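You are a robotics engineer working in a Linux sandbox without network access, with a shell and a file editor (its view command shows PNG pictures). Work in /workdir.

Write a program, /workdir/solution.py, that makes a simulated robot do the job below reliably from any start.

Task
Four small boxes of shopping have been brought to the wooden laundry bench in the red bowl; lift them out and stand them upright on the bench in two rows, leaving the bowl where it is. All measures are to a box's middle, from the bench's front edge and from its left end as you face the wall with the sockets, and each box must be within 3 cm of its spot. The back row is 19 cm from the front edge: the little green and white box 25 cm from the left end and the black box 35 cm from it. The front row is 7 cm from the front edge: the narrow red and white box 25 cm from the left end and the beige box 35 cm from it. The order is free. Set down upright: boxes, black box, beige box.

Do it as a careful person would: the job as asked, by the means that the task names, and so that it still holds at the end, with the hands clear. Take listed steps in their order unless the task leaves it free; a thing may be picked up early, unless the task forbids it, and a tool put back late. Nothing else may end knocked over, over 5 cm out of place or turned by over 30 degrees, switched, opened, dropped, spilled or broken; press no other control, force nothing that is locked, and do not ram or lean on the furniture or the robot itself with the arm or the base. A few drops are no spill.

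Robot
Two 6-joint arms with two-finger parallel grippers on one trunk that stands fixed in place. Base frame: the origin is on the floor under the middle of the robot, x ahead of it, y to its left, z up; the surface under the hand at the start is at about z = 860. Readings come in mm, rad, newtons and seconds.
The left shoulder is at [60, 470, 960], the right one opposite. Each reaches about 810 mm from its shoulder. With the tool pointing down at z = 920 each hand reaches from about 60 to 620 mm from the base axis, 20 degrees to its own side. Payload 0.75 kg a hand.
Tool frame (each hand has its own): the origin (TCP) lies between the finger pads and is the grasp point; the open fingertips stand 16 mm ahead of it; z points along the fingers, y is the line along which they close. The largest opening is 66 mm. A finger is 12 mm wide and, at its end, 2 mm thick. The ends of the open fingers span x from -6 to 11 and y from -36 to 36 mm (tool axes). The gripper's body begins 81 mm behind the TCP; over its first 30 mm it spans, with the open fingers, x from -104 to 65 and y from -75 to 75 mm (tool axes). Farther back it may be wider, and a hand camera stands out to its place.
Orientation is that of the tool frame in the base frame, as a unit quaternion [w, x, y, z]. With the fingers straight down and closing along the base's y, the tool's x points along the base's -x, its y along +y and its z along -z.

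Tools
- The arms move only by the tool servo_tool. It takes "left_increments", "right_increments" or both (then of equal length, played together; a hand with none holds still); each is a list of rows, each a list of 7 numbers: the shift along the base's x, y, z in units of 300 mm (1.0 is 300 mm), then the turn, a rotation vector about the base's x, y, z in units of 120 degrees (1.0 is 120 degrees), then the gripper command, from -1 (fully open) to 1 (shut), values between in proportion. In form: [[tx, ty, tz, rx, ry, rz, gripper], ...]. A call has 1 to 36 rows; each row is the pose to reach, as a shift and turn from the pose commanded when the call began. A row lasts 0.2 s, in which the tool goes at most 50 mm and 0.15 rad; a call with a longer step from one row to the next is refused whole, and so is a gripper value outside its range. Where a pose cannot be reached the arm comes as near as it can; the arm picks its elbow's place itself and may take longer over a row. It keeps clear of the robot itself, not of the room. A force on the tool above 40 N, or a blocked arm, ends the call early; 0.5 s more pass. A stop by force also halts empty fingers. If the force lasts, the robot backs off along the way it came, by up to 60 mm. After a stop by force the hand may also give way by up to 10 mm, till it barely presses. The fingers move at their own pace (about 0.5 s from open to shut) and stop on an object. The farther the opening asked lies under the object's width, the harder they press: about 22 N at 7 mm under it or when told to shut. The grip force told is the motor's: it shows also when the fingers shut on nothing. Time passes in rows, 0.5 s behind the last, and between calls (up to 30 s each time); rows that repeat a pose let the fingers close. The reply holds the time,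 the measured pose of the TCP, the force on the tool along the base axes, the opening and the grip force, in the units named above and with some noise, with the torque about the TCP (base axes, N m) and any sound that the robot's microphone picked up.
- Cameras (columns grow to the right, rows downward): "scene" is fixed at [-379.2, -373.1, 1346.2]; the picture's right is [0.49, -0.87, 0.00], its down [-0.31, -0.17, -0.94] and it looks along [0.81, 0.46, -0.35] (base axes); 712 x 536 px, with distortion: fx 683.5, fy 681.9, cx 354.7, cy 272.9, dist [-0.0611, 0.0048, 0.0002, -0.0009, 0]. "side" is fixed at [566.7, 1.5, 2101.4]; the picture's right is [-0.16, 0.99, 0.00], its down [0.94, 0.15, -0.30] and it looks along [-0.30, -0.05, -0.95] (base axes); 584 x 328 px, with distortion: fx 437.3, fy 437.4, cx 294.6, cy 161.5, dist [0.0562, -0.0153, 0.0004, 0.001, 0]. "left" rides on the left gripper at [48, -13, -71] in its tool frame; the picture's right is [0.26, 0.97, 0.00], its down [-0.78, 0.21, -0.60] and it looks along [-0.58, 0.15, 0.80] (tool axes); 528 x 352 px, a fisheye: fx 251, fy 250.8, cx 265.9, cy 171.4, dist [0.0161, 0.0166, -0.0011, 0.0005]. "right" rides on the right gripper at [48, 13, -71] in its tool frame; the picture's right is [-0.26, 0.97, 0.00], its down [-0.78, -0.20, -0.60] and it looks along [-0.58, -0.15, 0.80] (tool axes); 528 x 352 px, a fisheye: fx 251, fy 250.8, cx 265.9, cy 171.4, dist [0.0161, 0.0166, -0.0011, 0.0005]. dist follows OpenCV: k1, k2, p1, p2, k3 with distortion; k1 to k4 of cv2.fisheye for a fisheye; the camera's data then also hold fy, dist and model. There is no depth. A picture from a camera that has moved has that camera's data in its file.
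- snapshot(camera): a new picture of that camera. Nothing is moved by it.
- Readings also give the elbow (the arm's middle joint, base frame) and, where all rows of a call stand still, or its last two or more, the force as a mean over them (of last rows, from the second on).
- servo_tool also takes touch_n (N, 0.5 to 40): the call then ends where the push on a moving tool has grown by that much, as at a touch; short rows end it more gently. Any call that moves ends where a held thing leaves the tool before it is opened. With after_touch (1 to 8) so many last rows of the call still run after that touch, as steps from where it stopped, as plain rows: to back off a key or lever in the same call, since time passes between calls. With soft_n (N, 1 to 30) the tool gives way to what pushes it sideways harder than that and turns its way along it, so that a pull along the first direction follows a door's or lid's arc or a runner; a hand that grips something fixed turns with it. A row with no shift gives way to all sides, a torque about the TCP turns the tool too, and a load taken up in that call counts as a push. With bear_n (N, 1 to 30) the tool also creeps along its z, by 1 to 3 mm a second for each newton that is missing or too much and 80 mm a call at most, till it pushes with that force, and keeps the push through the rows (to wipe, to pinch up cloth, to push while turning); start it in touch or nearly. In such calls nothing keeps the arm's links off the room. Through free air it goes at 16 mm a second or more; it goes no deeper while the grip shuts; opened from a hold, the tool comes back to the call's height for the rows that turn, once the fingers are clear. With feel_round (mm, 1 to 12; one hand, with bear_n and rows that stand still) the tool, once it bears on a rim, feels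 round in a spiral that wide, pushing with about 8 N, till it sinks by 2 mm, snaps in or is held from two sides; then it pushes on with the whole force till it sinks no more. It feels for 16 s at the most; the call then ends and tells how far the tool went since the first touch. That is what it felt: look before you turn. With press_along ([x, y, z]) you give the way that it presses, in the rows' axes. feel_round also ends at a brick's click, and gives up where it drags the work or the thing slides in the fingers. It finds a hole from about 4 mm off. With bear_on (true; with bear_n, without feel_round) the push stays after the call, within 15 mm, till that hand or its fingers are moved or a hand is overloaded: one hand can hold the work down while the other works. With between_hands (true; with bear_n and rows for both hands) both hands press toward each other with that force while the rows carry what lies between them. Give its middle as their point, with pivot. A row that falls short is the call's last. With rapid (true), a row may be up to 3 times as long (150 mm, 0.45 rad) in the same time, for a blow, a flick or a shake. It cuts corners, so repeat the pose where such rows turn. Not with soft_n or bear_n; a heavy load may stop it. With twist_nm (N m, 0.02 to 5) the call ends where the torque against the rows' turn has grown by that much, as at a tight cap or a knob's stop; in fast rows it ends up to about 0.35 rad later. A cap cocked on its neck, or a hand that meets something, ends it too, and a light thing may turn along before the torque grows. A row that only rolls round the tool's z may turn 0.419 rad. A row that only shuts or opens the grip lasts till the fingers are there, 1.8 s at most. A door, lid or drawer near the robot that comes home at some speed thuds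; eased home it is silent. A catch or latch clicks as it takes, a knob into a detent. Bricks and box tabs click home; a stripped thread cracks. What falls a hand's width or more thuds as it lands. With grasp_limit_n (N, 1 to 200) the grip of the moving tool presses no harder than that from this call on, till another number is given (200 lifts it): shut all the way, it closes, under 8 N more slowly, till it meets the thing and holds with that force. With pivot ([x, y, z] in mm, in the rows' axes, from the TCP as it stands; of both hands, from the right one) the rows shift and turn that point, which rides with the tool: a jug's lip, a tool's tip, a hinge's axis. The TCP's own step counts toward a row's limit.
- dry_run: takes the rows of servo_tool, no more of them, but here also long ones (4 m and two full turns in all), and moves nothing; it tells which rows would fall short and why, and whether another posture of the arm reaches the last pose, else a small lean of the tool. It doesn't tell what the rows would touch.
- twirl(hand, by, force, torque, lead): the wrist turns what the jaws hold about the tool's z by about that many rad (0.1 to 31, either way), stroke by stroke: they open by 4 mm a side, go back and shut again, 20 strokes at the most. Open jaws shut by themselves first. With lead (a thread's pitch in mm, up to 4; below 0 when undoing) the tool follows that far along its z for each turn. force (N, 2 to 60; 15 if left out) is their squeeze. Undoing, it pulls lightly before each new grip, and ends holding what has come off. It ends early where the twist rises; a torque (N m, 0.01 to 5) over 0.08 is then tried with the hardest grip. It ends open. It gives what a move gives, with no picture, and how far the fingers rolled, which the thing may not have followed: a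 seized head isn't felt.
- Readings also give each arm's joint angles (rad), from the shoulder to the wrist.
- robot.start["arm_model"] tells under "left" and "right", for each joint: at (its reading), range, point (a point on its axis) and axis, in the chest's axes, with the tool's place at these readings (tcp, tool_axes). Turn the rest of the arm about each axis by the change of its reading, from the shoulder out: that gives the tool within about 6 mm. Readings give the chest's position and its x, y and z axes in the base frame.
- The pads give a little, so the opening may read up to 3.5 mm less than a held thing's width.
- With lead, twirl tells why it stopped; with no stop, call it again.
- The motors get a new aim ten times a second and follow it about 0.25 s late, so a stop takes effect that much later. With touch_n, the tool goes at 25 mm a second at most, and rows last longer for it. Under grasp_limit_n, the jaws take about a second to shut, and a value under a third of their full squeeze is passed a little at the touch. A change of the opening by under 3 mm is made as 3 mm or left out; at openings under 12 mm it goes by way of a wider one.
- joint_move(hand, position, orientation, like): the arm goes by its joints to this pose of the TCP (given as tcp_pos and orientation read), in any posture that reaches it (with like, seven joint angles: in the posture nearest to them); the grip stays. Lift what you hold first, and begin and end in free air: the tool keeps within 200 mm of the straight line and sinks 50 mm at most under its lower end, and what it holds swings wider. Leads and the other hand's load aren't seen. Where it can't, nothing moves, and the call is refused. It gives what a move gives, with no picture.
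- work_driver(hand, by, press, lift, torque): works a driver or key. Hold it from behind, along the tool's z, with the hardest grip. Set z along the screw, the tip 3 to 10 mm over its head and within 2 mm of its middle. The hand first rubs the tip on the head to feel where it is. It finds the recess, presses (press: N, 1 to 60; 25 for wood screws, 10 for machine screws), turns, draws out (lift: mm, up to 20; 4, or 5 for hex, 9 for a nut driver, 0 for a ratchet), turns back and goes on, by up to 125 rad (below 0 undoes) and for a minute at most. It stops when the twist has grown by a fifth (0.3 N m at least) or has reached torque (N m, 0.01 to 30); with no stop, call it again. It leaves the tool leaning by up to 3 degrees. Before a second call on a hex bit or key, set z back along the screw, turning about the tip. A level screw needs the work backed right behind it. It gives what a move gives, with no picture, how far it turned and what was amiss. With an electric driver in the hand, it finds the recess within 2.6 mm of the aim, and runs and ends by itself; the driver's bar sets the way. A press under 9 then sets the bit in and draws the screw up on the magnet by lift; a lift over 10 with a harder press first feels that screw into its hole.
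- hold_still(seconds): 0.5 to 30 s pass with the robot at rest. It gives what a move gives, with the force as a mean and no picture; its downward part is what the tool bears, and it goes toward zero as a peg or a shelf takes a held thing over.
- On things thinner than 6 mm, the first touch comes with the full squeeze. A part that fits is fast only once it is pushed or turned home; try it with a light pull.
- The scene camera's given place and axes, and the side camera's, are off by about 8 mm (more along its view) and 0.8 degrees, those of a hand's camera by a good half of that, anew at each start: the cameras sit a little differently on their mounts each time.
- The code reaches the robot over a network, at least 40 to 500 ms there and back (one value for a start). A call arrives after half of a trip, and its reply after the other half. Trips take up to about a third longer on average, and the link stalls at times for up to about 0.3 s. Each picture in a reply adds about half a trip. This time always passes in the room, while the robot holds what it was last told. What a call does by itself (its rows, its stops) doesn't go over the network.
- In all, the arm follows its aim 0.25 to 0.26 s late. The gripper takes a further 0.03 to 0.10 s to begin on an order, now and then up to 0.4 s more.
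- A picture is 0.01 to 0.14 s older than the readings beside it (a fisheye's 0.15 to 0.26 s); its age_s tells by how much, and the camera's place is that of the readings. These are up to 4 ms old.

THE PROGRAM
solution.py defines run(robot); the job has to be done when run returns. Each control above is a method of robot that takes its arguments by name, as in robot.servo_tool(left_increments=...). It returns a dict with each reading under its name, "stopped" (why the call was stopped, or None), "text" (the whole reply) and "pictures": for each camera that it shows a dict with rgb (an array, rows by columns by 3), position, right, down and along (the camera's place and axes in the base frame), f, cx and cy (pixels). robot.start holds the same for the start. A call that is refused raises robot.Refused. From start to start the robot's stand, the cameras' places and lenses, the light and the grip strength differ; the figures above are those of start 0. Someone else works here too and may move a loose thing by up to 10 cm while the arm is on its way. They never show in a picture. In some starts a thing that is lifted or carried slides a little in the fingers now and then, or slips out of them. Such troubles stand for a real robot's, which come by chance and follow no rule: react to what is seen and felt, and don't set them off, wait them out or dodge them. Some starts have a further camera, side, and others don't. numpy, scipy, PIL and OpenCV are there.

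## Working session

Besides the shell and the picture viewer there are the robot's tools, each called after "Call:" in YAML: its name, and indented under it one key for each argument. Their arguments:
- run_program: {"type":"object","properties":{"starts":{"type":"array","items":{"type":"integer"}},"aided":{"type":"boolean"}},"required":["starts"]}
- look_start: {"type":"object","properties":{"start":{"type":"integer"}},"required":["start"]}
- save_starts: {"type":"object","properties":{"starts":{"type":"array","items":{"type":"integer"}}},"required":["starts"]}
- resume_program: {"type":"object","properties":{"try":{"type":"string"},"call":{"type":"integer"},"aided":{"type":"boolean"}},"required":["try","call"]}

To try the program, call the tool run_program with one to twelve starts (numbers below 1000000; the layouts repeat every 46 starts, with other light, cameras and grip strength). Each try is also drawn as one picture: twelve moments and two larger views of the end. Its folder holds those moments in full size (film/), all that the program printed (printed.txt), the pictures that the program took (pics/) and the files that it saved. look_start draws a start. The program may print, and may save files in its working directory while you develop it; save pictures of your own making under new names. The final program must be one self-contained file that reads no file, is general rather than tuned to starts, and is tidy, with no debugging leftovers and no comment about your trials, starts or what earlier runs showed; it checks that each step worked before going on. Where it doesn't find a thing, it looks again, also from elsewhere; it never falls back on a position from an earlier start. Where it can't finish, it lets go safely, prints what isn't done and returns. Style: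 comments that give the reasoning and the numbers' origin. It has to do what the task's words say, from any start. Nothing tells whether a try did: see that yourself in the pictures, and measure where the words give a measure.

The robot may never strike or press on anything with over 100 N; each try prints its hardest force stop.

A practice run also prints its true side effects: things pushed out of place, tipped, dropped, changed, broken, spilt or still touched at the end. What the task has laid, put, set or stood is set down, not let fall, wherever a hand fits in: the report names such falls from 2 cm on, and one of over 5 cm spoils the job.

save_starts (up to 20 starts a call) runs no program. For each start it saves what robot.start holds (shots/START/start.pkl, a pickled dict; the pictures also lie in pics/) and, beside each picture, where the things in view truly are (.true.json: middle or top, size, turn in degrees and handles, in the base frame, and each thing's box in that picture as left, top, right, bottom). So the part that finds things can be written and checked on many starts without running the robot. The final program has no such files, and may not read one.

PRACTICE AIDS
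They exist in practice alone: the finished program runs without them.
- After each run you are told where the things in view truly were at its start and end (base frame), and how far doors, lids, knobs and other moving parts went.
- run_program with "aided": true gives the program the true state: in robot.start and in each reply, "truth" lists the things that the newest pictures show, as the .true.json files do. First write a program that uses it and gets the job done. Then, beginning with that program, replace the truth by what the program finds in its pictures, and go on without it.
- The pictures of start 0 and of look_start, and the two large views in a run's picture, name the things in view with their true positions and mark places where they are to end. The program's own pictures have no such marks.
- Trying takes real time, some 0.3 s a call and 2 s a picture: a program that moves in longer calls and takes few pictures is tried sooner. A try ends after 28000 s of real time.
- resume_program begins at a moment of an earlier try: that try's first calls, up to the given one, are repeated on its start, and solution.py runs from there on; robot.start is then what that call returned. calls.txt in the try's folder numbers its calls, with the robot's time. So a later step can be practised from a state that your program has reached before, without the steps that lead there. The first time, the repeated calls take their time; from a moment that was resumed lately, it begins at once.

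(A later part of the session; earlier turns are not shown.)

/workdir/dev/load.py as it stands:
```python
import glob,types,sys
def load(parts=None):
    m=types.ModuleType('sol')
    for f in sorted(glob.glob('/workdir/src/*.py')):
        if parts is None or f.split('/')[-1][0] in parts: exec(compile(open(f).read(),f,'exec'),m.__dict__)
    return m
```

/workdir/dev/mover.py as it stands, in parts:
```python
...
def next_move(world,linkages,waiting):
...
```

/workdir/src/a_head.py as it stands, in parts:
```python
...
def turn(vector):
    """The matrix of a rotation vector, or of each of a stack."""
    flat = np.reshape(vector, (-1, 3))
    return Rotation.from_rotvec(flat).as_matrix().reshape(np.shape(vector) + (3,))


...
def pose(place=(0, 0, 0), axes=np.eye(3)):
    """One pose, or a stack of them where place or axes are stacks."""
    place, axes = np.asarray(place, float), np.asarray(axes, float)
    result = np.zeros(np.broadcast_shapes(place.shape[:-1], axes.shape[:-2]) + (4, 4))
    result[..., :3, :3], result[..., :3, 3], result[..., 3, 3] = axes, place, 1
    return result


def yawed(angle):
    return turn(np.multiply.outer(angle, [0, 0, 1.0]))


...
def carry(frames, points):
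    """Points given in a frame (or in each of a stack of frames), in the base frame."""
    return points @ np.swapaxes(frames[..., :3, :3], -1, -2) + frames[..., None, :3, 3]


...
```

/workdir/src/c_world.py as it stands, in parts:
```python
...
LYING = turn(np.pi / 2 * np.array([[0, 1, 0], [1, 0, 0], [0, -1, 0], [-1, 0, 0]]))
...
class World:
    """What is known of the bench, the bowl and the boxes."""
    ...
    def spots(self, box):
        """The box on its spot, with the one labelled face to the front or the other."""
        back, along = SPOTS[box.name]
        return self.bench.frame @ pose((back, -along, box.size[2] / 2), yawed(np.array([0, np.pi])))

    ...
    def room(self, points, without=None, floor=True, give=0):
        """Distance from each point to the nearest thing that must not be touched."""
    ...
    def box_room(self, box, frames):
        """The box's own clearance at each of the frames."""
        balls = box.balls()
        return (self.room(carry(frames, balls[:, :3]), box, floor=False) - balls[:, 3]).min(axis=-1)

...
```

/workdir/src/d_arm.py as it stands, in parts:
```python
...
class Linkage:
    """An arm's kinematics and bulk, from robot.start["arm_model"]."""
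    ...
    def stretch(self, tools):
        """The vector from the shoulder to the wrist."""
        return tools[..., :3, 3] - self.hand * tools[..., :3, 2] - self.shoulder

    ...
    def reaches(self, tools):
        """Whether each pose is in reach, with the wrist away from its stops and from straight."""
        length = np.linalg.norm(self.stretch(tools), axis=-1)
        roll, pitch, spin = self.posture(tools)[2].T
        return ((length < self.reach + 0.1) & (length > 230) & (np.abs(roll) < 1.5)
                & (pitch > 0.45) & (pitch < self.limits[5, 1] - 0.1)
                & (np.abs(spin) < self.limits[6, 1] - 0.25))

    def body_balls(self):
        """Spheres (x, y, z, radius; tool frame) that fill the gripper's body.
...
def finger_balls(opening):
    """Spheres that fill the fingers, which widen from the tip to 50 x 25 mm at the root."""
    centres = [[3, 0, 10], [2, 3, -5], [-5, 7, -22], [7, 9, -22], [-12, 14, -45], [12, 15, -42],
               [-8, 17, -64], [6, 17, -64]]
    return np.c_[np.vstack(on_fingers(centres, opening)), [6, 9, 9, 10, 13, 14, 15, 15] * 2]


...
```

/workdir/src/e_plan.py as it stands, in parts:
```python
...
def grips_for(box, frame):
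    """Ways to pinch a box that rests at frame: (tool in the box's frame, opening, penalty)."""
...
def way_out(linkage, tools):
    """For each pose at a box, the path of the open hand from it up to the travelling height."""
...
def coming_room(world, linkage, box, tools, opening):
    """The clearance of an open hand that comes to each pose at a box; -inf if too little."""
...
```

```bash
cd /workdir; export OMP_NUM_THREADS=1; cat > dev/why.py <<'E'
import sys,pickle,time
sys.path.insert(0,'/workdir/dev')
from load import *
import numpy as np
S=load('abcde')
np.set_printoptions(precision=0,suppress=True,linewidth=200)
st=pickle.load(open('shots/0/start.pkl','rb'))
L=[S.Linkage(h,st) for h in('left','right')]
def world(d,inbowl=()):
    w=S.World(); w.bench.frame=S.pose((201,330+d,860)); w.bowl.frame=S.pose((360,-250+d,860)); B={b.name:b for b in w.boxes}
    for n,(x,y) in dict(red=(315,-160),green=(405,-160),black=(405,-250),beige=(315,-250)).items():
        b=B[n]; b.frame=S.pose((x,y+d,864+b.size[2]/2)) if n in inbowl else w.spots(b)[0]
    return w,B
def parts(w,lk,b,tool,op):
    body,fing=lk.body_balls(),S.finger_balls(op); out=[]
    for T in S.way_out(lk,tool):
        out.append([(w.room(S.carry(T,body[:,:3]))-body[:,3]).min(),(w.room(S.carry(T,fing[:,:3]),b,floor=False)-fing[:,3]).min(),lk.reaches(T[None])[0]])
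    return np.min(out,axis=0)
def why(w,b,n=6):
    rows=[]
    for lk in L:
        for g,op,pen in S.grips_for(b,b.frame):
            T=b.frame@g; p=parts(w,lk,b,T,op)
            if p[2]: rows.append((min(p[:2]),lk.side,p[:2],T[:3,3],'y%.0f'%np.degrees(np.arctan2(-T[0,1],T[1,1])),'z',T[:3,2]*10,'slack %.0f'%(lk.reach-np.linalg.norm(lk.stretch(T))),S.coming_room(w,lk,b,T[None],op)[0].round()))
    for r in sorted(rows,key=lambda r:-r[0])[:n]: print('   ',*r[1:])
if __name__=='__main__':
    w,B=world(50); b=B['red']; b.frame=S.pose((276,-117,928),S.turn([0,-np.radians(33),0])@S.yawed(-.05)); print('own room',w.box_room(b,b.frame[None])); why(w,b)
    t=time.time(); m=S.next_move(w,L,[b]); print(m and (m[1].merit,w.give,m[1].place[:3,3]),time.time()-t)
    w,B=world(0); b=B['black']
    for yaw in (48,138):
        b.frame=S.pose((439,-303,899),S.yawed(np.radians(yaw))@S.LYING[1]); print('own room',w.box_room(b,b.frame[None])); why(w,b)
E
python3 dev/why.py
```

```text
own room [7.]
    right [17. -3.] [ 253. -117.  963.] y-2 z [-5.  0. -9.] slack 101 -inf
    right [32. -3.] [ 253. -117.  963.] y178 z [ -2.   0. -10.] slack 126 -inf
    right [26. -3.] [ 253. -117.  963.] y-2 z [-3.  0. -9.] slack 113 -inf
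    right [27. -3.] [ 253. -117.  963.] y178 z [-3.  0. -9.] slack 113 -inf
    right [18. -4.] [ 253. -117.  963.] y178 z [-5.  0. -9.] slack 101 -inf
    right [ 6. -4.] [ 260. -117.  952.] y-2 z [-5.  0. -9.] slack 100 -inf
None 97.39176440238953
own room [-6.]
    right [42. 34.] [ 420. -286.  905.] y-42 z [ 5. -4. -8.] slack 195 22.0
    right [42. 30.] [ 420. -286.  905.] y-42 z [ 4. -3. -9.] slack 187 22.0
    right [39. 27.] [ 420. -286.  905.] y138 z [ 4. -3. -9.] slack 187 22.0
    right [38. 24.] [ 420. -286.  905.] y-42 z [ 3. -2. -9.] slack 178 22.0
    right [24. 33.] [ 420. -286.  905.] y-42 z [ 6. -5. -6.] slack 201 22.0
    right [30. 23.] [ 420. -286.  905.] y-42 z [  1.  -1. -10.] slack 168 22.0
own room [-4.]
    right [9. 8.] [ 439. -303.  905.] y48 z [  1.   1. -10.] slack 178 8.0
    right [ 6. 11.] [ 422. -322.  905.] y-132 z [-2. -3. -9.] slack 113 -inf
    right [ 5. 12.] [ 422. -322.  905.] y-132 z [ -1.  -1. -10.] slack 140 -inf
    right [5. 4.] [ 422. -322.  905.] y48 z [  0.   0. -10.] slack 168 -inf
    right [9. 0.] [ 452. -288.  905.] y48 z [ 2.  3. -9.] slack 192 -inf
    right [2. 0.] [ 439. -303.  905.] y-132 z [ -1.  -1. -10.] slack 118 -inf
```

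```bash
cd /workdir; ls; wc -l src/*; cat dev/build.sh; ls runs | tail -20
```

```text
dev
pics
runs
shots
solution.py
src
src_old2
src_old3
src_old4
src_old5
src_old6
src_old7
start0
view
  133 src/a_head.py
  185 src/b_picture.py
  203 src/c_world.py
  137 src/d_arm.py
  316 src/e_plan.py
  297 src/f_belief.py
  122 src/g_motion.py
  304 src/h_job.py
 1697 total
#!/bin/bash
cd /workdir
if [ "$1" = final ]; then cat src/*.py > solution.py; else cat src/*.py ${1:+dev/$1.py} dev/logger.py > solution.py; fi
python3 -c "import solution" && wc -l solution.py; rm -rf __pycache__
028_start122
028_start123
028_start124
028_start125
028_start126
028_start127
028_start128
028_start129
029_start58
029_start59
029_start60
029_start61
029_start62
029_start63
030_start64
030_start65
030_start66
030_start67
030_start68
030_start69
```

```bash
cd /workdir; cat src/a_head.py src/b_picture.py
```

```text
"""Lift four boxes out of the red bowl and stand them in two rows on the bench.

Neither arm reaches both the bowl and all four spots, so a box goes straight to
its spot where one arm can do that with room to spare, and otherwise by way of a
place on the bench that both arms reach.  Everything is located with the hand
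cameras, by fitting the outlines of the boxes, the bowl and the bench to the
pictures; the same fits tell how far each hand truly is from where it is read.
A box that slips, falls over or is moved is found anew, stood up and set down again.
Lengths are in mm; a pose or frame is a 4 x 4 matrix, in the base frame unless said.
"""
import contextlib
import itertools

import cv2
import numpy as np
from scipy.optimize import least_squares
from scipy.spatial.transform import Rotation

# ---------------------------------------------------------------- the job

# Each box's measured size (through its two labelled faces, across them, height) and
# its spot as the task gives it (from the bench's front edge, from its left end).
# Tall boxes come first, since a short one is hard to reach beside them.
SIZES = {"black": (50, 70, 100), "red": (50, 50, 120),
         "green": (25, 50, 70), "beige": (30, 70, 100)}
SPOTS = {"black": (190, 350), "red": (70, 250),
         "green": (190, 250), "beige": (70, 350)}

BENCH_Z = 860.0          # the surface under the hands, from the robot's description
BENCH_FREE = 285.0       # oddments lie on the bench from this far behind its edge
BOWL_FLOOR_Z = BENCH_Z + 4.0
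RIM_Z = BENCH_Z + 150.0
# The bowl (360 x 320 x 150) is a rectangle with these half sides, grown outward
# by the first number of each pair at the height given by the second.
BOWL_CORE = np.array([95.0, 75.0])
BOWL_WALL = np.array([[45, BENCH_Z + 2], [69, RIM_Z - 3], [82, RIM_Z - 4], [82, RIM_Z - 14]])
RIM_OUT, RIM_ROLL = 77.0, 8.0    # the rolled rim: its middle's offset and its radius

OPEN = 66.0              # the gripper's largest opening


# ---------------------------------------------------------------- geometry

def turn(vector):
    """The matrix of a rotation vector, or of each of a stack."""
    flat = np.reshape(vector, (-1, 3))
    return Rotation.from_rotvec(flat).as_matrix().reshape(np.shape(vector) + (3,))


def turn_of(matrix):
    return Rotation.from_matrix(matrix).as_rotvec()


def pose(place=(0, 0, 0), axes=np.eye(3)):
    """One pose, or a stack of them where place or axes are stacks."""
    place, axes = np.asarray(place, float), np.asarray(axes, float)
    result = np.zeros(np.broadcast_shapes(place.shape[:-1], axes.shape[:-2]) + (4, 4))
    result[..., :3, :3], result[..., :3, 3], result[..., 3, 3] = axes, place, 1
    return result


def yawed(angle):
    return turn(np.multiply.outer(angle, [0, 0, 1.0]))


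def inverse(frame):
    return np.linalg.inv(frame)


def carry(frames, points):
    """Points given in a frame (or in each of a stack of frames), in the base frame."""
    return points @ np.swapaxes(frames[..., :3, :3], -1, -2) + frames[..., None, :3, 3]


def displaced(frame, twist):
    """The frame shifted and turned about its origin by a twist (six numbers, base axes)."""
    return pose(frame[..., :3, 3] + twist[..., :3], turn(twist[..., 3:]) @ frame[..., :3, :3])


def twist_to(target, frame):
    """The twist that displaces frame to target."""
    spin = turn_of(target[..., :3, :3] @ np.swapaxes(frame[..., :3, :3], -1, -2))
    return np.concatenate([target[..., :3, 3] - frame[..., :3, 3], spin], axis=-1)


def apart(one, other, lever=0.0):
    """The distance between poses; a turn counts as the way that a lever's end goes."""
    if lever:
        return np.linalg.norm(twist_to(one, other) * np.repeat([1, lever], 3), axis=-1)
    return np.linalg.norm(one[..., :3, 3] - other[..., :3, 3], axis=-1)


def raised(frame, height):
    return pose(np.multiply.outer(height, [0, 0, 1])) @ frame


def backed(tool, distance):
    """The tool drawn back along its fingers."""
    return tool @ pose((0, 0, -distance))


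def hand_axes(yaw, lean):
    """Fingers down and closing along y, leant toward the camera's side, then yawed."""
    return yawed(yaw) @ turn([0, -lean, 0]) @ np.diag([-1.0, 1, -1])


def squared(frame, direction):
    """The frame turned about its origin, the shortest way, till an axis lies along direction."""
    parts = np.asarray(direction) @ frame[:3, :3]
    axis = np.argmax(np.abs(parts))
    spin = Rotation.align_vectors(direction, frame[:3, axis] * np.sign(parts[axis]))[0]
    return pose(frame[:3, 3], spin.as_matrix() @ frame[:3, :3])


def between(frames, step=12.0, step_turn=0.07):
    """Closely spaced poses along straight lines from each frame to the next."""
    path = [frames[0][None]]
    for a, b in zip(frames, frames[1:]):
        twist = twist_to(b, a)
        count = int(max(apart(a, b) / step, np.linalg.norm(twist[3:]) / step_turn)) + 1
        path.append(displaced(a, np.arange(1, count + 1)[:, None] / count * twist))
    return np.concatenate(path)


def grid(*ranges):
    """All combinations of the ranges' values, one to a row."""
    return np.stack(np.meshgrid(*ranges, indexing="ij"), axis=-1).reshape(-1, len(ranges))


def rounded_distance(points, half):
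    """Signed distance of points from a centred rectangle or cuboid."""
    over = np.abs(points) - half
    return np.linalg.norm(np.maximum(over, 0), axis=-1) + np.minimum(over.max(axis=-1), 0)


# ---------------------------------------------------------------- pictures

class Outline:
    """Sample points on a thing's edges, with the edges' directions, in its own frame.

    An edge is its two ends, and optionally two normals: it shows only to an eye on the
    outer side of one of them.  With a hue (weights of log red, green and blue) the edges
    run anticlockwise and count only where that hue is stronger inside than outside.
    """

    def __init__(self, edges, spacing, hue=None):
        points, tangents, faces, number = [], [], [], []
        for k, (a, b, *normals) in enumerate(edges):
            a, b = np.asarray(a, float), np.asarray(b, float)
            length = np.linalg.norm(b - a)
            count = max(round(length / spacing), 1)
            points += [a + (b - a) * (i + 0.5) / count for i in range(count)]
            tangents += [(b - a) / length] * count
            faces += [normals or np.zeros((2, 3))] * count
            number += [k] * count
        self.points, self.tangents = np.array(points), np.array(tangents)
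        self.faces, self.edge, self.hue = np.array(faces, float), np.array(number), hue

    def facing(self, frames):
        """How fully each point shows, from 0 to 1; frames are in the camera's frame.

        Edges seen end-on and faces seen edge-on count little, or their points would
        all gather on one line of the picture.
        """
        sight = inverse(frames)[..., None, :3, 3] - self.points
        sight /= np.linalg.norm(sight, axis=-1, keepdims=True)
        turned = np.einsum("...ni,nki->...nk", sight, self.faces).max(axis=-1)
        return np.clip(turned / 0.15, 0, 1) * np.linalg.norm(np.cross(sight, self.tangents), axis=-1)


def sample(image, pixels):
    """The image's values at pixels (..., 2), interpolated; zero outside it."""
    flat = pixels.reshape(-1, 2).astype(np.float32)
    block = np.resize(flat, (len(flat) // 1024 + 1, 1024, 2))     # remap takes no long rows
    values = cv2.remap(image, block, None, cv2.INTER_LINEAR).reshape(-1, *image.shape[2:])
    return values[:len(flat)].reshape(pixels.shape[:-1] + image.shape[2:])


class Picture:
    """A hand camera's picture, prepared for fitting outlines to it."""

    def __init__(self, data):
        self.focal = np.array([data["f"], data["fy"]])
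        self.centre = np.array([data["cx"], data["cy"]])
        self.bend = np.r_[data["dist"][::-1], 1]
        self.read_pose = pose(data["position"], Rotation.from_matrix(
            np.c_[data["right"], data["down"], data["along"]]).as_matrix())
        # In logarithms a step in colour counts alike in light and in shade; the added
        # 20 keeps the grain of the darkest parts from counting as edges.
        self.log = np.log(cv2.GaussianBlur(data["rgb"].astype(np.float32), (0, 0), 0.7) + 20)
        self.gradients = {}
        # The part that shows the room; the fisheye's image circle cuts off the corners.
        self.free = np.zeros(self.log.shape[:2], np.float32)
        cv2.circle(self.free, tuple(self.centre.astype(int)), int(0.52 * self.log.shape[1]), 1, -1)
        self.free[[0, 1, -2, -1]] = self.free[:, [0, 1, -2, -1]] = 0

    def project(self, points):
        """Pixels of points given in the camera's frame (OpenCV's fisheye model)."""
        off_axis = np.maximum(np.hypot(points[..., 0], points[..., 1]), 1e-6)
        angle = np.minimum(np.arctan2(off_axis, points[..., 2]), 1.6)
        scale = angle * np.polyval(self.bend, angle ** 2) / off_axis
        return self.centre + self.focal * points[..., :2] * scale[..., None]

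    def trace(self, frames, outline):
        """The outline's pixels and the unit normals of its edges there."""
        pixels = self.project(carry(frames, outline.points))
        step = self.project(carry(frames, outline.points + outline.tangents)) - pixels
        length = np.linalg.norm(step, axis=-1, keepdims=True)
        return pixels, step[..., ::-1] * [1, -1] / np.maximum(length, 1e-6)

    def strength(self, pixels, normals, blur, hue):
        """From 0 to 1: how plainly an edge with that normal runs through each pixel."""
        if blur not in self.gradients:
            # Scaled so that the slope at a blurred step equals the step's height.
            smooth = cv2.GaussianBlur(self.log, (0, 0), blur) * 2.5 * (blur + 0.5)
            self.gradients[blur] = np.gradient(smooth, axis=(1, 0))
        dx, dy = (sample(slope, pixels) for slope in self.gradients[blur])
        nx, ny = normals[..., :1].astype(np.float32), normals[..., 1:].astype(np.float32)
        across, along = dx * nx + dy * ny, dy * nx - dx * ny
        if hue is None:
            across, along = np.linalg.norm(across, axis=-1), np.linalg.norm(along, axis=-1)
        else:
            across, along = across @ hue, np.abs(along @ hue)
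        # What changes along the edge as well is print or grain, and is taken off.
        step = np.maximum(across - 1.5 * along, 0)
        return step / (step + 0.2)           # a step by a fifth counts half

    def edge_offsets(self, pixels, normals, outline, span):
        """For each pixel, how far along its normal the nearest plain edge lies, and how plain."""
        shifts = np.arange(-span, span + 0.1, 0.25)
        probes = pixels[:, None] + shifts[:, None] * normals[:, None]
        profile = self.strength(probes, normals[:, None], 0.7, outline.hue)
        # Neighbours on one edge are pooled, which leaves long straight edges standing.
        index = np.arange(len(pixels))
        pool = (outline.edge[:, None] == outline.edge) & (np.abs(index[:, None] - index) <= 1)
        profile = pool @ profile / pool.sum(axis=1, keepdims=True)
        best = np.argmax(profile, axis=1)
        return shifts[best], profile[index, best] * (np.abs(shifts[best]) < span)

    def likeness(self, points, colours):
        """What share of the points (in the camera's frame) has one of the colours; 0.5 if none shows.

        A colour is three ranges: of log red/green, log green/blue and log brightness.
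        """
        pixels = self.project(points)
        red, green, blue = np.moveaxis(sample(self.log, pixels), -1, 0)
        values = np.stack([red - green, green - blue, np.maximum(red, green)], axis=-1)[..., None, :]
        low, high = np.moveaxis(colours, -1, 0)
        beyond = np.maximum(low - values, values - high) / [0.12, 0.12, 0.3]
        liked, free = np.clip(1 - beyond, 0, 1).prod(axis=-1).max(axis=-1), sample(self.free, pixels)
        return ((free * liked).sum(axis=-1) + 0.5) / (free.sum(axis=-1) + 1)


CHANCE = 0.25            # about the edge strength that a misplaced outline gathers


def support(picture, outline, frames, shown, blur, par=CHANCE):
    """How well the shown points of an outline lie on edges, for each frame."""
    pixels, normals = picture.trace(frames, outline)
    gain = picture.strength(pixels, normals, blur, outline.hue) - par
    return (shown * sample(picture.free, pixels) * gain).sum(axis=-1)


class Overlay:
    """An outline laid over a picture; shown tells how fully each of its points shows.

    frames_at maps deviations, each with a standard spread of one, to the outline's frame
    in the camera's frame.
    """

    def __init__(self, picture, outline, shown, frames_at):
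        self.picture, self.outline, self.shown, self.frames_at = picture, outline, shown, frames_at

    def support(self, deviations, blur):
        return support(self.picture, self.outline, self.frames_at(deviations), self.shown, blur)

    def snap(self, deviations, span):
        """Pair the points with the edges that lie within span pixels of them."""
        self.pixels, self.normals = self.picture.trace(self.frames_at(deviations), self.outline)
        self.offsets, plain = self.picture.edge_offsets(self.pixels, self.normals, self.outline, span)
        self.used = self.shown * (sample(self.picture.free, self.pixels) > 0.99)
        # Each is taken as good to only 2 px: neighbours share the errors of shape and lens.
        self.weights = self.used * plain * (plain > CHANCE) / 2

    def misses(self, deviations):
        pixels = self.picture.project(carry(self.frames_at(deviations), self.outline.points))
        miss = ((pixels - self.pixels) * self.normals).sum(axis=1) - self.offsets
        return self.weights * miss / (1 + miss ** 2) ** 0.25


class Fit:
    """The so many deviations at which the overlays lie best on their pictures' edges."""

    def __init__(self, count, *overlays):
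        # First by guesses drawn round the best so far, ever closer, as the pictures sharpen.
        draw = np.random.default_rng(0)
        best, cover = np.zeros(count), 1.5 * np.eye(count)
        for blur in (5, 5, 3, 3, 2, 2, 1):
            guesses = draw.multivariate_normal(best, cover, 200)
            guesses[0] = best
            merit = sum(overlay.support(guesses, blur) for overlay in overlays)
            ranked = guesses[np.argsort(0.25 * np.square(guesses).sum(axis=1) - merit)[:20]]
            best = ranked[0]
            cover = 0.15 * cover + 0.85 * (ranked - best).T @ (ranked - best) / len(ranked)
        # Then by least squares to the edges nearby.
        for span in (4, 2):
            for overlay in overlays:
                overlay.snap(best, span)
            result = least_squares(lambda u: np.hstack([u, *(one.misses(u) for one in overlays)]),
                                   best, method="lm", max_nfev=60)
            best = result.x
        self.deviations, self.cover = best, inverse(result.jac.T @ result.jac)
        self.frame = overlays[0].frames_at(best)
        self.points = sum(overlay.used.sum() for overlay in overlays)
        self.quality = CHANCE + sum(one.support(best, 1) for one in overlays) / max(self.points, 3)

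    def merit(self, par=CHANCE):
        return (self.quality - par) * self.points
```

```bash
cd /workdir; cat src/c_world.py src/d_arm.py
```

```text
# ---------------------------------------------------------------- the things

# Each thing's colour (see Picture.likeness), wide enough for gloss and any colour cast.
COLOURS = {"bench": ((0.05, 0.45), (0.2, 0.6), (4.2, 6)),
           "bowl": ((0.6, 1.6), (-0.05, 0.3), (3.7, 6)),
           "black": ((-0.05, 0.28), (-0.05, 0.2), (0, 4.8)),
           "red": ((0.45, 1.5), (-0.05, 0.25), (4.8, 6)),
           "green": ((-0.7, -0.08), (0.28, 1.0), (4.0, 6)),
           "beige": ((-0.03, 0.22), (0.06, 0.32), (5.0, 6)),
           "label": ((-0.08, 0.22), (-0.05, 0.25), (4.9, 6))}
# Each label's coloured band or name: its height over the box's middle, in parts of the box's
# height, and weights of log red, green and blue that tell it from the label's white by about 1.
BANDS = {"black": (0.22, (0, -0.8, 0)), "red": (0.11, (5, -5, 0)),
         "green": (-0.3, (-0.8, 0, 0)), "beige": (0.22, (0, 3, -3))}

# A box stands upright or on its head, or lies on a labelled face or on one of its sides.
UPRIGHT, HEADLONG = np.eye(3)[None], np.diag([1.0, -1, -1])[None]
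LYING = turn(np.pi / 2 * np.array([[0, 1, 0], [1, 0, 0], [0, -1, 0], [-1, 0, 0]]))


class Thing:
    frame = None         # None while it is not known where the thing is
    doubted = False      # a picture did not show it at its frame, so it has to be found anew
    telling = 24         # so many points of its outline have to show to raise a doubt

    def __str__(self):
        return f"the {self.name}" + " box" * (self.name in SIZES)

    def wanted(self):
        return self.frame is None or self.doubted

    def colours(self, _frame):
        """Points on the thing, and the colours that they may have."""
        return self.patch, [COLOURS[self.name]]


class Bench(Thing):
    """Its frame is at the front left corner, with x toward the wall and y to the left."""
    name, telling = "bench", np.inf      # it cannot be moved
    patch = grid((20, 100, 180), (-20, -100, -180), [0])     # points that have its colour

    def outline(self, _eye):
        # Wood is yellower and lighter than what lies round it.  From outside, the top's
        # side faces show as well, so each edge is used only from over the bench.
        # As measured, the edges show about 3 mm farther out than they are.
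        inward_x, inward_y = (1, 0, 0), (0, -1, 0)
        front = [((-3, -y, 0), (-3, -y - 90, 0), inward_x, inward_x) for y in range(0, 630, 90)]
        end = [((x + 90, 2, 0), (x, 2, 0), inward_y, inward_y) for x in range(0, 360, 90)]
        return Outline(front + end, 12, hue=(2.0, 0.0, -1.3))

    def guesses(self, _world):
        """Any corner that a robot standing about square to the bench has in reach."""
        x, y, yaw = grid(range(130, 290, 10), range(150, 700, 10), np.radians(range(-12, 13, 4))).T
        return pose(np.c_[x, y, np.full(len(x), BENCH_Z)], yawed(yaw))


class Bowl(Thing):
    """Its frame is on the bench under its middle, with x along its longer side."""
    name, telling = "bowl", 36
    patch = np.array([[x, y, 135] for x, y in grid((-150, 0, 150), (-130, 0, 130)) if x or y])

    def outline(self, eye):
        """The outer contour of the rolled rim, seen from eye (in the bowl's frame)."""
        ring, faces = [], []
        for quarter, corner in enumerate([(1, 1), (-1, 1), (-1, -1), (1, -1)]):
            for angle in np.linspace(0, np.pi / 2, 7) + quarter * np.pi / 2:
                outward = np.array([np.cos(angle), np.sin(angle), 0])
                middle = np.r_[BOWL_CORE * corner, RIM_Z - BENCH_Z - RIM_ROLL] + RIM_OUT * outward
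                # The sight line grazes the roll where the roll's normal is square to it.
                sight = middle - eye
                normal = np.array([0, 0, sight @ outward]) - sight[2] * outward
                ring.append(middle + RIM_ROLL * normal / np.linalg.norm(normal))
                # From outside the wall's slope, the rim lies red on red before the wall.
                faces.append([0, 0, 0.2] - outward)
        return Outline(zip(ring, ring[1:] + ring[:1], faces, faces), 14, hue=(1.0, -1.0, 0.0))

    def guesses(self, _world):
        x, y, yaw = grid(range(250, 500, 14), range(-560, 160, 14), np.radians(range(-90, 90, 15))).T
        return pose(np.c_[x, y, np.full(len(x), BENCH_Z)], yawed(yaw))

    def offset(self, points):
        """How far outside the core rectangle the points lie."""
        return rounded_distance(carry(inverse(self.frame), points)[..., :2], BOWL_CORE)


class Box(Thing):
    """Its frame is at its middle, with the axes in the order of its size and z to its top."""
    set_down = False     # a hand has set it where it is, rather than lost it there
    tumbled = False      # it has fallen, and its label has not been seen upright since
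    # Nine points that make a square grid when seen along any axis.
    patch = np.array([[x, y, (x + y + 1) % 3 - 1] for x, y in grid((-1, 0, 1), (-1, 0, 1))]) / 3

    def __init__(self, name):
        self.name, self.size = name, np.array(SIZES[name], float)
        edges = []
        for axis, one, two in itertools.product(range(3), (-1, 1), (-1, 1)):
            along, first, second = np.roll(np.eye(3), -axis, axis=0) * [[1], [one], [two]]
            middle, half = (first + second) * self.size / 2, along * self.size / 2
            edges.append((middle - half, middle + half, first, second))
        self.edges = Outline(edges, 7)

    def outline(self, _eye):
        return self.edges

    def colours(self, frame):
        up = frame[2, :3].round()
        labels = [COLOURS["label"]] * bool(up[0])
        return np.where(up, up / 2, self.patch) * self.size, [COLOURS[self.name], *labels]

    def guesses(self, world, attitude=UPRIGHT[0]):
        """Places on the bowl's floor and on the bench round it."""
        x, y = grid(range(10, 340, 6), range(-900, 0, 6)).T
        places = carry(world.bench.frame, np.c_[x, y, np.full(len(x), self.height(attitude) / 2)])
        offset = world.bowl.offset(places)
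        places[offset < 45, 2] += BOWL_FLOOR_Z - BENCH_Z
        places = places[(offset < 40) | (offset > 70)]
        return pose(places[:, None], yawed(np.radians(range(-90, 90, 15))) @ attitude).reshape(-1, 4, 4)

    def height(self, frames):
        """Its extent in the vertical."""
        return np.abs(frames[..., 2, :3]) @ self.size

    def upright(self):
        return self.frame[2, 2] > 0.9

    def balls(self):
        """Small spheres (x, y, z, radius) along its outline."""
        spots = grid((-1, 0, 1), (-1, 0, 1), (-1, -0.5, 0, 0.5, 1))
        spots = spots[spots[:, :2].any(axis=1)] * (self.size / 2 - 4)
        return np.c_[spots, np.full(len(spots), 5)]


class World:
    """What is known of the bench, the bowl and the boxes."""
    give = 0             # how far the slanted back of a finger may ease a box aside

    def __init__(self):
        self.bench, self.bowl = Bench(), Bowl()
        self.boxes = [Box(name) for name in SIZES]
        self.things = [self.bowl, self.bench, *self.boxes]

    def known_boxes(self, without=None):
        return [box for box in self.boxes if box.frame is not None and box is not without]

    def spots(self, box):
        """The box on its spot, with the one labelled face to the front or the other."""
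        back, along = SPOTS[box.name]
        return self.bench.frame @ pose((back, -along, box.size[2] / 2), yawed(np.array([0, np.pi])))

    def ground(self, points):
        """The height of what each point is over: the bowl's floor or the bench."""
        return np.where(self.bowl.offset(points) < BOWL_WALL[1, 0], BOWL_FLOOR_Z, BENCH_Z)

    def settled(self, box, frame):
        """The box at rest on its lowest face, straight under the frame."""
        rest = squared(frame, [0, 0, 1])
        rest[2, 3] = self.ground(rest[None, :3, 3])[0] + box.height(rest) / 2
        return rest

    def room(self, points, without=None, floor=True, give=0):
        """Distance from each point to the nearest thing that must not be touched."""
        flat = points.reshape(-1, 3)
        section = np.c_[self.bowl.offset(flat), flat[:, 2]]
        gaps = []
        for a, b in zip(BOWL_WALL, BOWL_WALL[1:]):
            part = np.clip((section - a) @ (b - a) / np.sum((b - a) ** 2), 0, 1)
            gaps.append(np.linalg.norm(section - a - part[:, None] * (b - a), axis=1) - 3)
        x, y, z = carry(inverse(self.bench.frame), flat).T
        gaps.append(np.maximum(BENCH_FREE - x, z - 55))     # comb, watch, glasses: under 55 mm
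        gaps.append(480 - x)                                # the appliances at the wall
        gaps.append(np.maximum(-x, 210 - 0.4 * x - y))      # the door beyond the left end
        if floor:
            gaps.append(flat[:, 2] - BOWL_FLOOR_Z)
        for box in self.known_boxes(without):
            gap = rounded_distance(carry(inverse(box.frame), points), box.size / 2)
            gaps.append(np.ravel(gap + give))
        return np.min(gaps, axis=0).reshape(points.shape[:-1])

    def box_room(self, box, frames):
        """The box's own clearance at each of the frames."""
        balls = box.balls()
        return (self.room(carry(frames, balls[:, :3]), box, floor=False) - balls[:, 3]).min(axis=-1)

    def in_sight(self, eye, points, without):
        """Which points neither the bowl's wall nor a box hides from eye."""
        seen = np.ones(points.shape[:-1], bool)
        rays = eye - points
        if self.bowl.frame is not None and without is not self.bowl:
            # From the point up to the rim's height, a free ray stays on one side of the wall.
            climb = np.clip((RIM_Z - points[..., 2]) / np.maximum(rays[..., 2], 1), 0, 1)
            probes = points + np.multiply.outer([0, 0.35, 0.7, 1], climb[..., None] * rays)
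            wall = np.interp(probes[..., 2], BOWL_WALL[:2, 1], BOWL_WALL[:2, 0])
            side = self.bowl.offset(probes) - wall
            seen &= (side.max(axis=0) < 0) | ((side.min(axis=0) > 0) & (side[-1] > 20))
        for box in self.known_boxes(without):
            start = carry(inverse(box.frame), points)
            along = rays @ box.frame[:3, :3] + 1e-9
            hits = np.array([(sign * (box.size / 2 + 2) - start) / along for sign in (-1, 1)])
            entry, leave = hits.min(axis=0).max(axis=-1), hits.max(axis=0).min(axis=-1)
            seen &= (entry > leave) | (leave < 0) | (entry > 1)
        return seen


# ---------------------------------------------------------------- the arms' build

SPARE_REACH = 20.0       # so far short of straight, the elbow still has 30 degrees of bend


class Linkage:
    """An arm's kinematics and bulk, from robot.start["arm_model"]."""

    def __init__(self, side, start):
        model = start["arm_model"][side]
        self.side = side
        self.limits = np.array(model["range"])
        self.shoulder, elbow, wrist = np.add(model["point"], start["chest position"])[[1, 3, 5]]
        self.upper = np.linalg.norm(elbow - self.shoulder)
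        self.fore = np.linalg.norm(wrist - elbow)
        self.hand = np.linalg.norm(np.add(model["tcp"], start["chest position"]) - wrist)
        self.reach = self.upper + self.fore - SPARE_REACH

    def stretch(self, tools):
        """The vector from the shoulder to the wrist."""
        return tools[..., :3, 3] - self.hand * tools[..., :3, 2] - self.shoulder

    def leant_in(self, tools, spare=SPARE_REACH):
        """The poses, with the wrist swung toward the shoulder as far as the reach demands."""
        line, fingers = tools[..., :3, 3] - self.shoulder, tools[..., :3, 2]
        length = np.linalg.norm(line, axis=-1)
        reach = self.upper + self.fore - spare
        allowed = (length ** 2 + self.hand ** 2 - reach ** 2) / (2 * length * self.hand)
        angle = np.arccos((fingers * line).sum(axis=-1) / length)
        excess = np.maximum(angle - np.arccos(np.clip(allowed, -1, 1)), 0)
        spin = np.cross(fingers, line) * (excess / length / np.sin(angle))[..., None]
        return pose(tools[..., :3, 3], turn(spin) @ tools[..., :3, :3])

    def posture(self, tools):
        """Wrist and elbow places (elbow up), and the wrist's three joint angles."""
        stretch = self.stretch(tools)
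        length = np.linalg.norm(stretch, axis=-1)
        heading = np.arctan2(stretch[:, 1], stretch[:, 0])
        opening = (self.upper ** 2 + length ** 2 - self.fore ** 2) / (2 * self.upper * length)
        rise = np.arcsin(stretch[:, 2] / length) + np.arccos(np.clip(opening, -1, 1))
        elbow = self.upper * np.c_[np.cos(rise) * np.cos(heading),
                                   np.cos(rise) * np.sin(heading), np.sin(rise)]
        along = stretch - elbow
        along /= np.linalg.norm(along, axis=1, keepdims=True)
        across = np.c_[-np.sin(heading), np.cos(heading), 0 * heading]
        local = np.stack([np.cross(across, along), across, along], axis=1) @ tools[:, :3, :3]
        joints = np.c_[np.arctan2(local[:, 1, 2], local[:, 0, 2]),
                       np.arccos(np.clip(local[:, 2, 2], -1, 1)),
                       np.arctan2(local[:, 2, 1], -local[:, 2, 0])]
        return stretch + self.shoulder, elbow + self.shoulder, joints

    def joint_twists(self, tool):
        """The tool's twist for a radian of each joint, one to a column."""
        wrist, elbow, _ = (part[0] for part in self.posture(tool[None]))
        across, along = np.cross([0, 0, 1], wrist - self.shoulder), wrist - elbow
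        axes = np.array([[0, 0, 1], across, across, along, np.cross(along, tool[:3, 2]), tool[:3, 2]])
        axes /= np.linalg.norm(axes, axis=1, keepdims=True)
        points = np.array([self.shoulder, self.shoulder, elbow, wrist, wrist, wrist])
        return np.c_[np.cross(axes, tool[:3, 3] - points), axes].T

    def reaches(self, tools):
        """Whether each pose is in reach, with the wrist away from its stops and from straight."""
        length = np.linalg.norm(self.stretch(tools), axis=-1)
        roll, pitch, spin = self.posture(tools)[2].T
        return ((length < self.reach + 0.1) & (length > 230) & (np.abs(roll) < 1.5)
                & (pitch > 0.45) & (pitch < self.limits[5, 1] - 0.1)
                & (np.abs(spin) < self.limits[6, 1] - 0.25))

    def body_balls(self):
        """Spheres (x, y, z, radius; tool frame) that fill the gripper's body.

        They span what the robot's description gives: the rail, 150 mm long and 81 mm
        behind the TCP, the camera out to x = 65 and the block opposite it to x = -104.
        """
        rail = [[x, y, -97, 17] for y, xs in ((0, (-24, 16)), (30, (-20, 14)), (60, (-10, 8)))
                for x in xs]
        mirrored = np.array(rail + [[-85, 8, -114, 23]])
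        camera = [50, 13 if self.side == "right" else -13, -75, 15]
        middle = [camera, [-50, 0, -122, 18], [0, 0, -130, 30], [0, 0, -165, 34], [0, 0, -200, 45]]
        return np.unique(np.vstack([mirrored, mirrored * [1, -1, 1, 1], middle]), axis=0)

    def room(self, world, tools, opening, box=None):
        """The clearance of the arm at each pose; the fingers may be at the given box."""
        body, fingers = self.body_balls(), finger_balls(opening)
        wrist, elbow, _ = self.posture(tools)
        # The forearm is about 70 mm thick; the upper arm stands over the robot's own table.
        part = np.array([0.2, 0.4, 0.6, 0.8, 1.0])[:, None]
        links = wrist[:, None] + part * (elbow - wrist)[:, None]
        tips = carry(tools, fingers[:, :3])
        # Heights are known best, and a fingertip that brushes the bench does no harm.
        over_ground = 3 * (tips[..., 2] - fingers[:, 3] - world.ground(tools[:, None, :3, 3]))
        # A finger's tip always has to find a gap; its slant begins behind the tip.
        give = world.give * np.clip((TIP_FAR[2] - fingers[:, 2]) / 30, 0, 1)
        return np.min([(world.room(carry(tools, body[:, :3])) - body[:, 3]).min(axis=1),
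                       (world.room(tips, box, floor=False, give=give) - fingers[:, 3]).min(axis=1),
                       over_ground.min(axis=1),
                       (world.room(links) - 36).min(axis=1)], axis=0)


# Corners of a finger (tool frame; y counts outward from the pad's face), triangulated
# from the hand cameras: the two of the tip, the inner one of the root, the outer edge's end.
TIP_NEAR, TIP_FAR = np.array([7.6, 0.2, 16.8]), np.array([-1.5, 0, 15.6])
ROOT, OUTER = np.array([-26, 6.6, -52]), np.array([19.2, 28, -42])
KNUCKLE = [[25, 4, -40], [26, 27, -40], [19, 6, -75], [19, 30, -75], [-22, 10, -72], [-22, 30, -72]]


def on_fingers(points, opening):
    """The given points of a finger, on the one finger and on the other."""
    return [(np.asarray(points) + [0, opening / 2, 0]) * [1, sign, 1] for sign in (1, -1)]


def finger_balls(opening):
    """Spheres that fill the fingers, which widen from the tip to 50 x 25 mm at the root."""
    centres = [[3, 0, 10], [2, 3, -5], [-5, 7, -22], [7, 9, -22], [-12, 14, -45], [12, 15, -42],
               [-8, 17, -64], [6, 17, -64]]
    return np.c_[np.vstack(on_fingers(centres, opening)), [6, 9, 9, 10, 13, 14, 15, 15] * 2]


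def finger_outline(opening):
    lines = [[TIP_NEAR, TIP_FAR], [TIP_FAR, TIP_FAR + 0.8 * (ROOT - TIP_FAR)],
             [TIP_NEAR + [0, 1, 0], TIP_NEAR + 0.6 * (OUTER - TIP_NEAR)]]
    return Outline(np.concatenate(on_fingers(lines, opening)), 2.5)


def mask_fingers(picture, tool, opening):
    """Strike the fingers from the picture's free part; tool is in the camera's frame."""
    blade, root = [TIP_NEAR, TIP_FAR, ROOT, OUTER, [19, 5, -42]], [ROOT, *KNUCKLE]
    covered = np.zeros(picture.free.shape, np.uint8)
    part = np.linspace(0, 1, 6)[:, None]
    for corners in on_fingers(blade, opening) + on_fingers(root, opening):
        # Straight edges bend in a fisheye, so each is followed point by point.
        points = np.vstack([a + part * (b - a) for a, b in itertools.combinations(corners, 2)])
        pixels = picture.project(carry(tool, points)).round().astype(np.int32)
        cv2.fillConvexPoly(covered, cv2.convexHull(pixels), 1)
    picture.free[cv2.dilate(covered, np.ones((7, 7))) > 0] = 0
```

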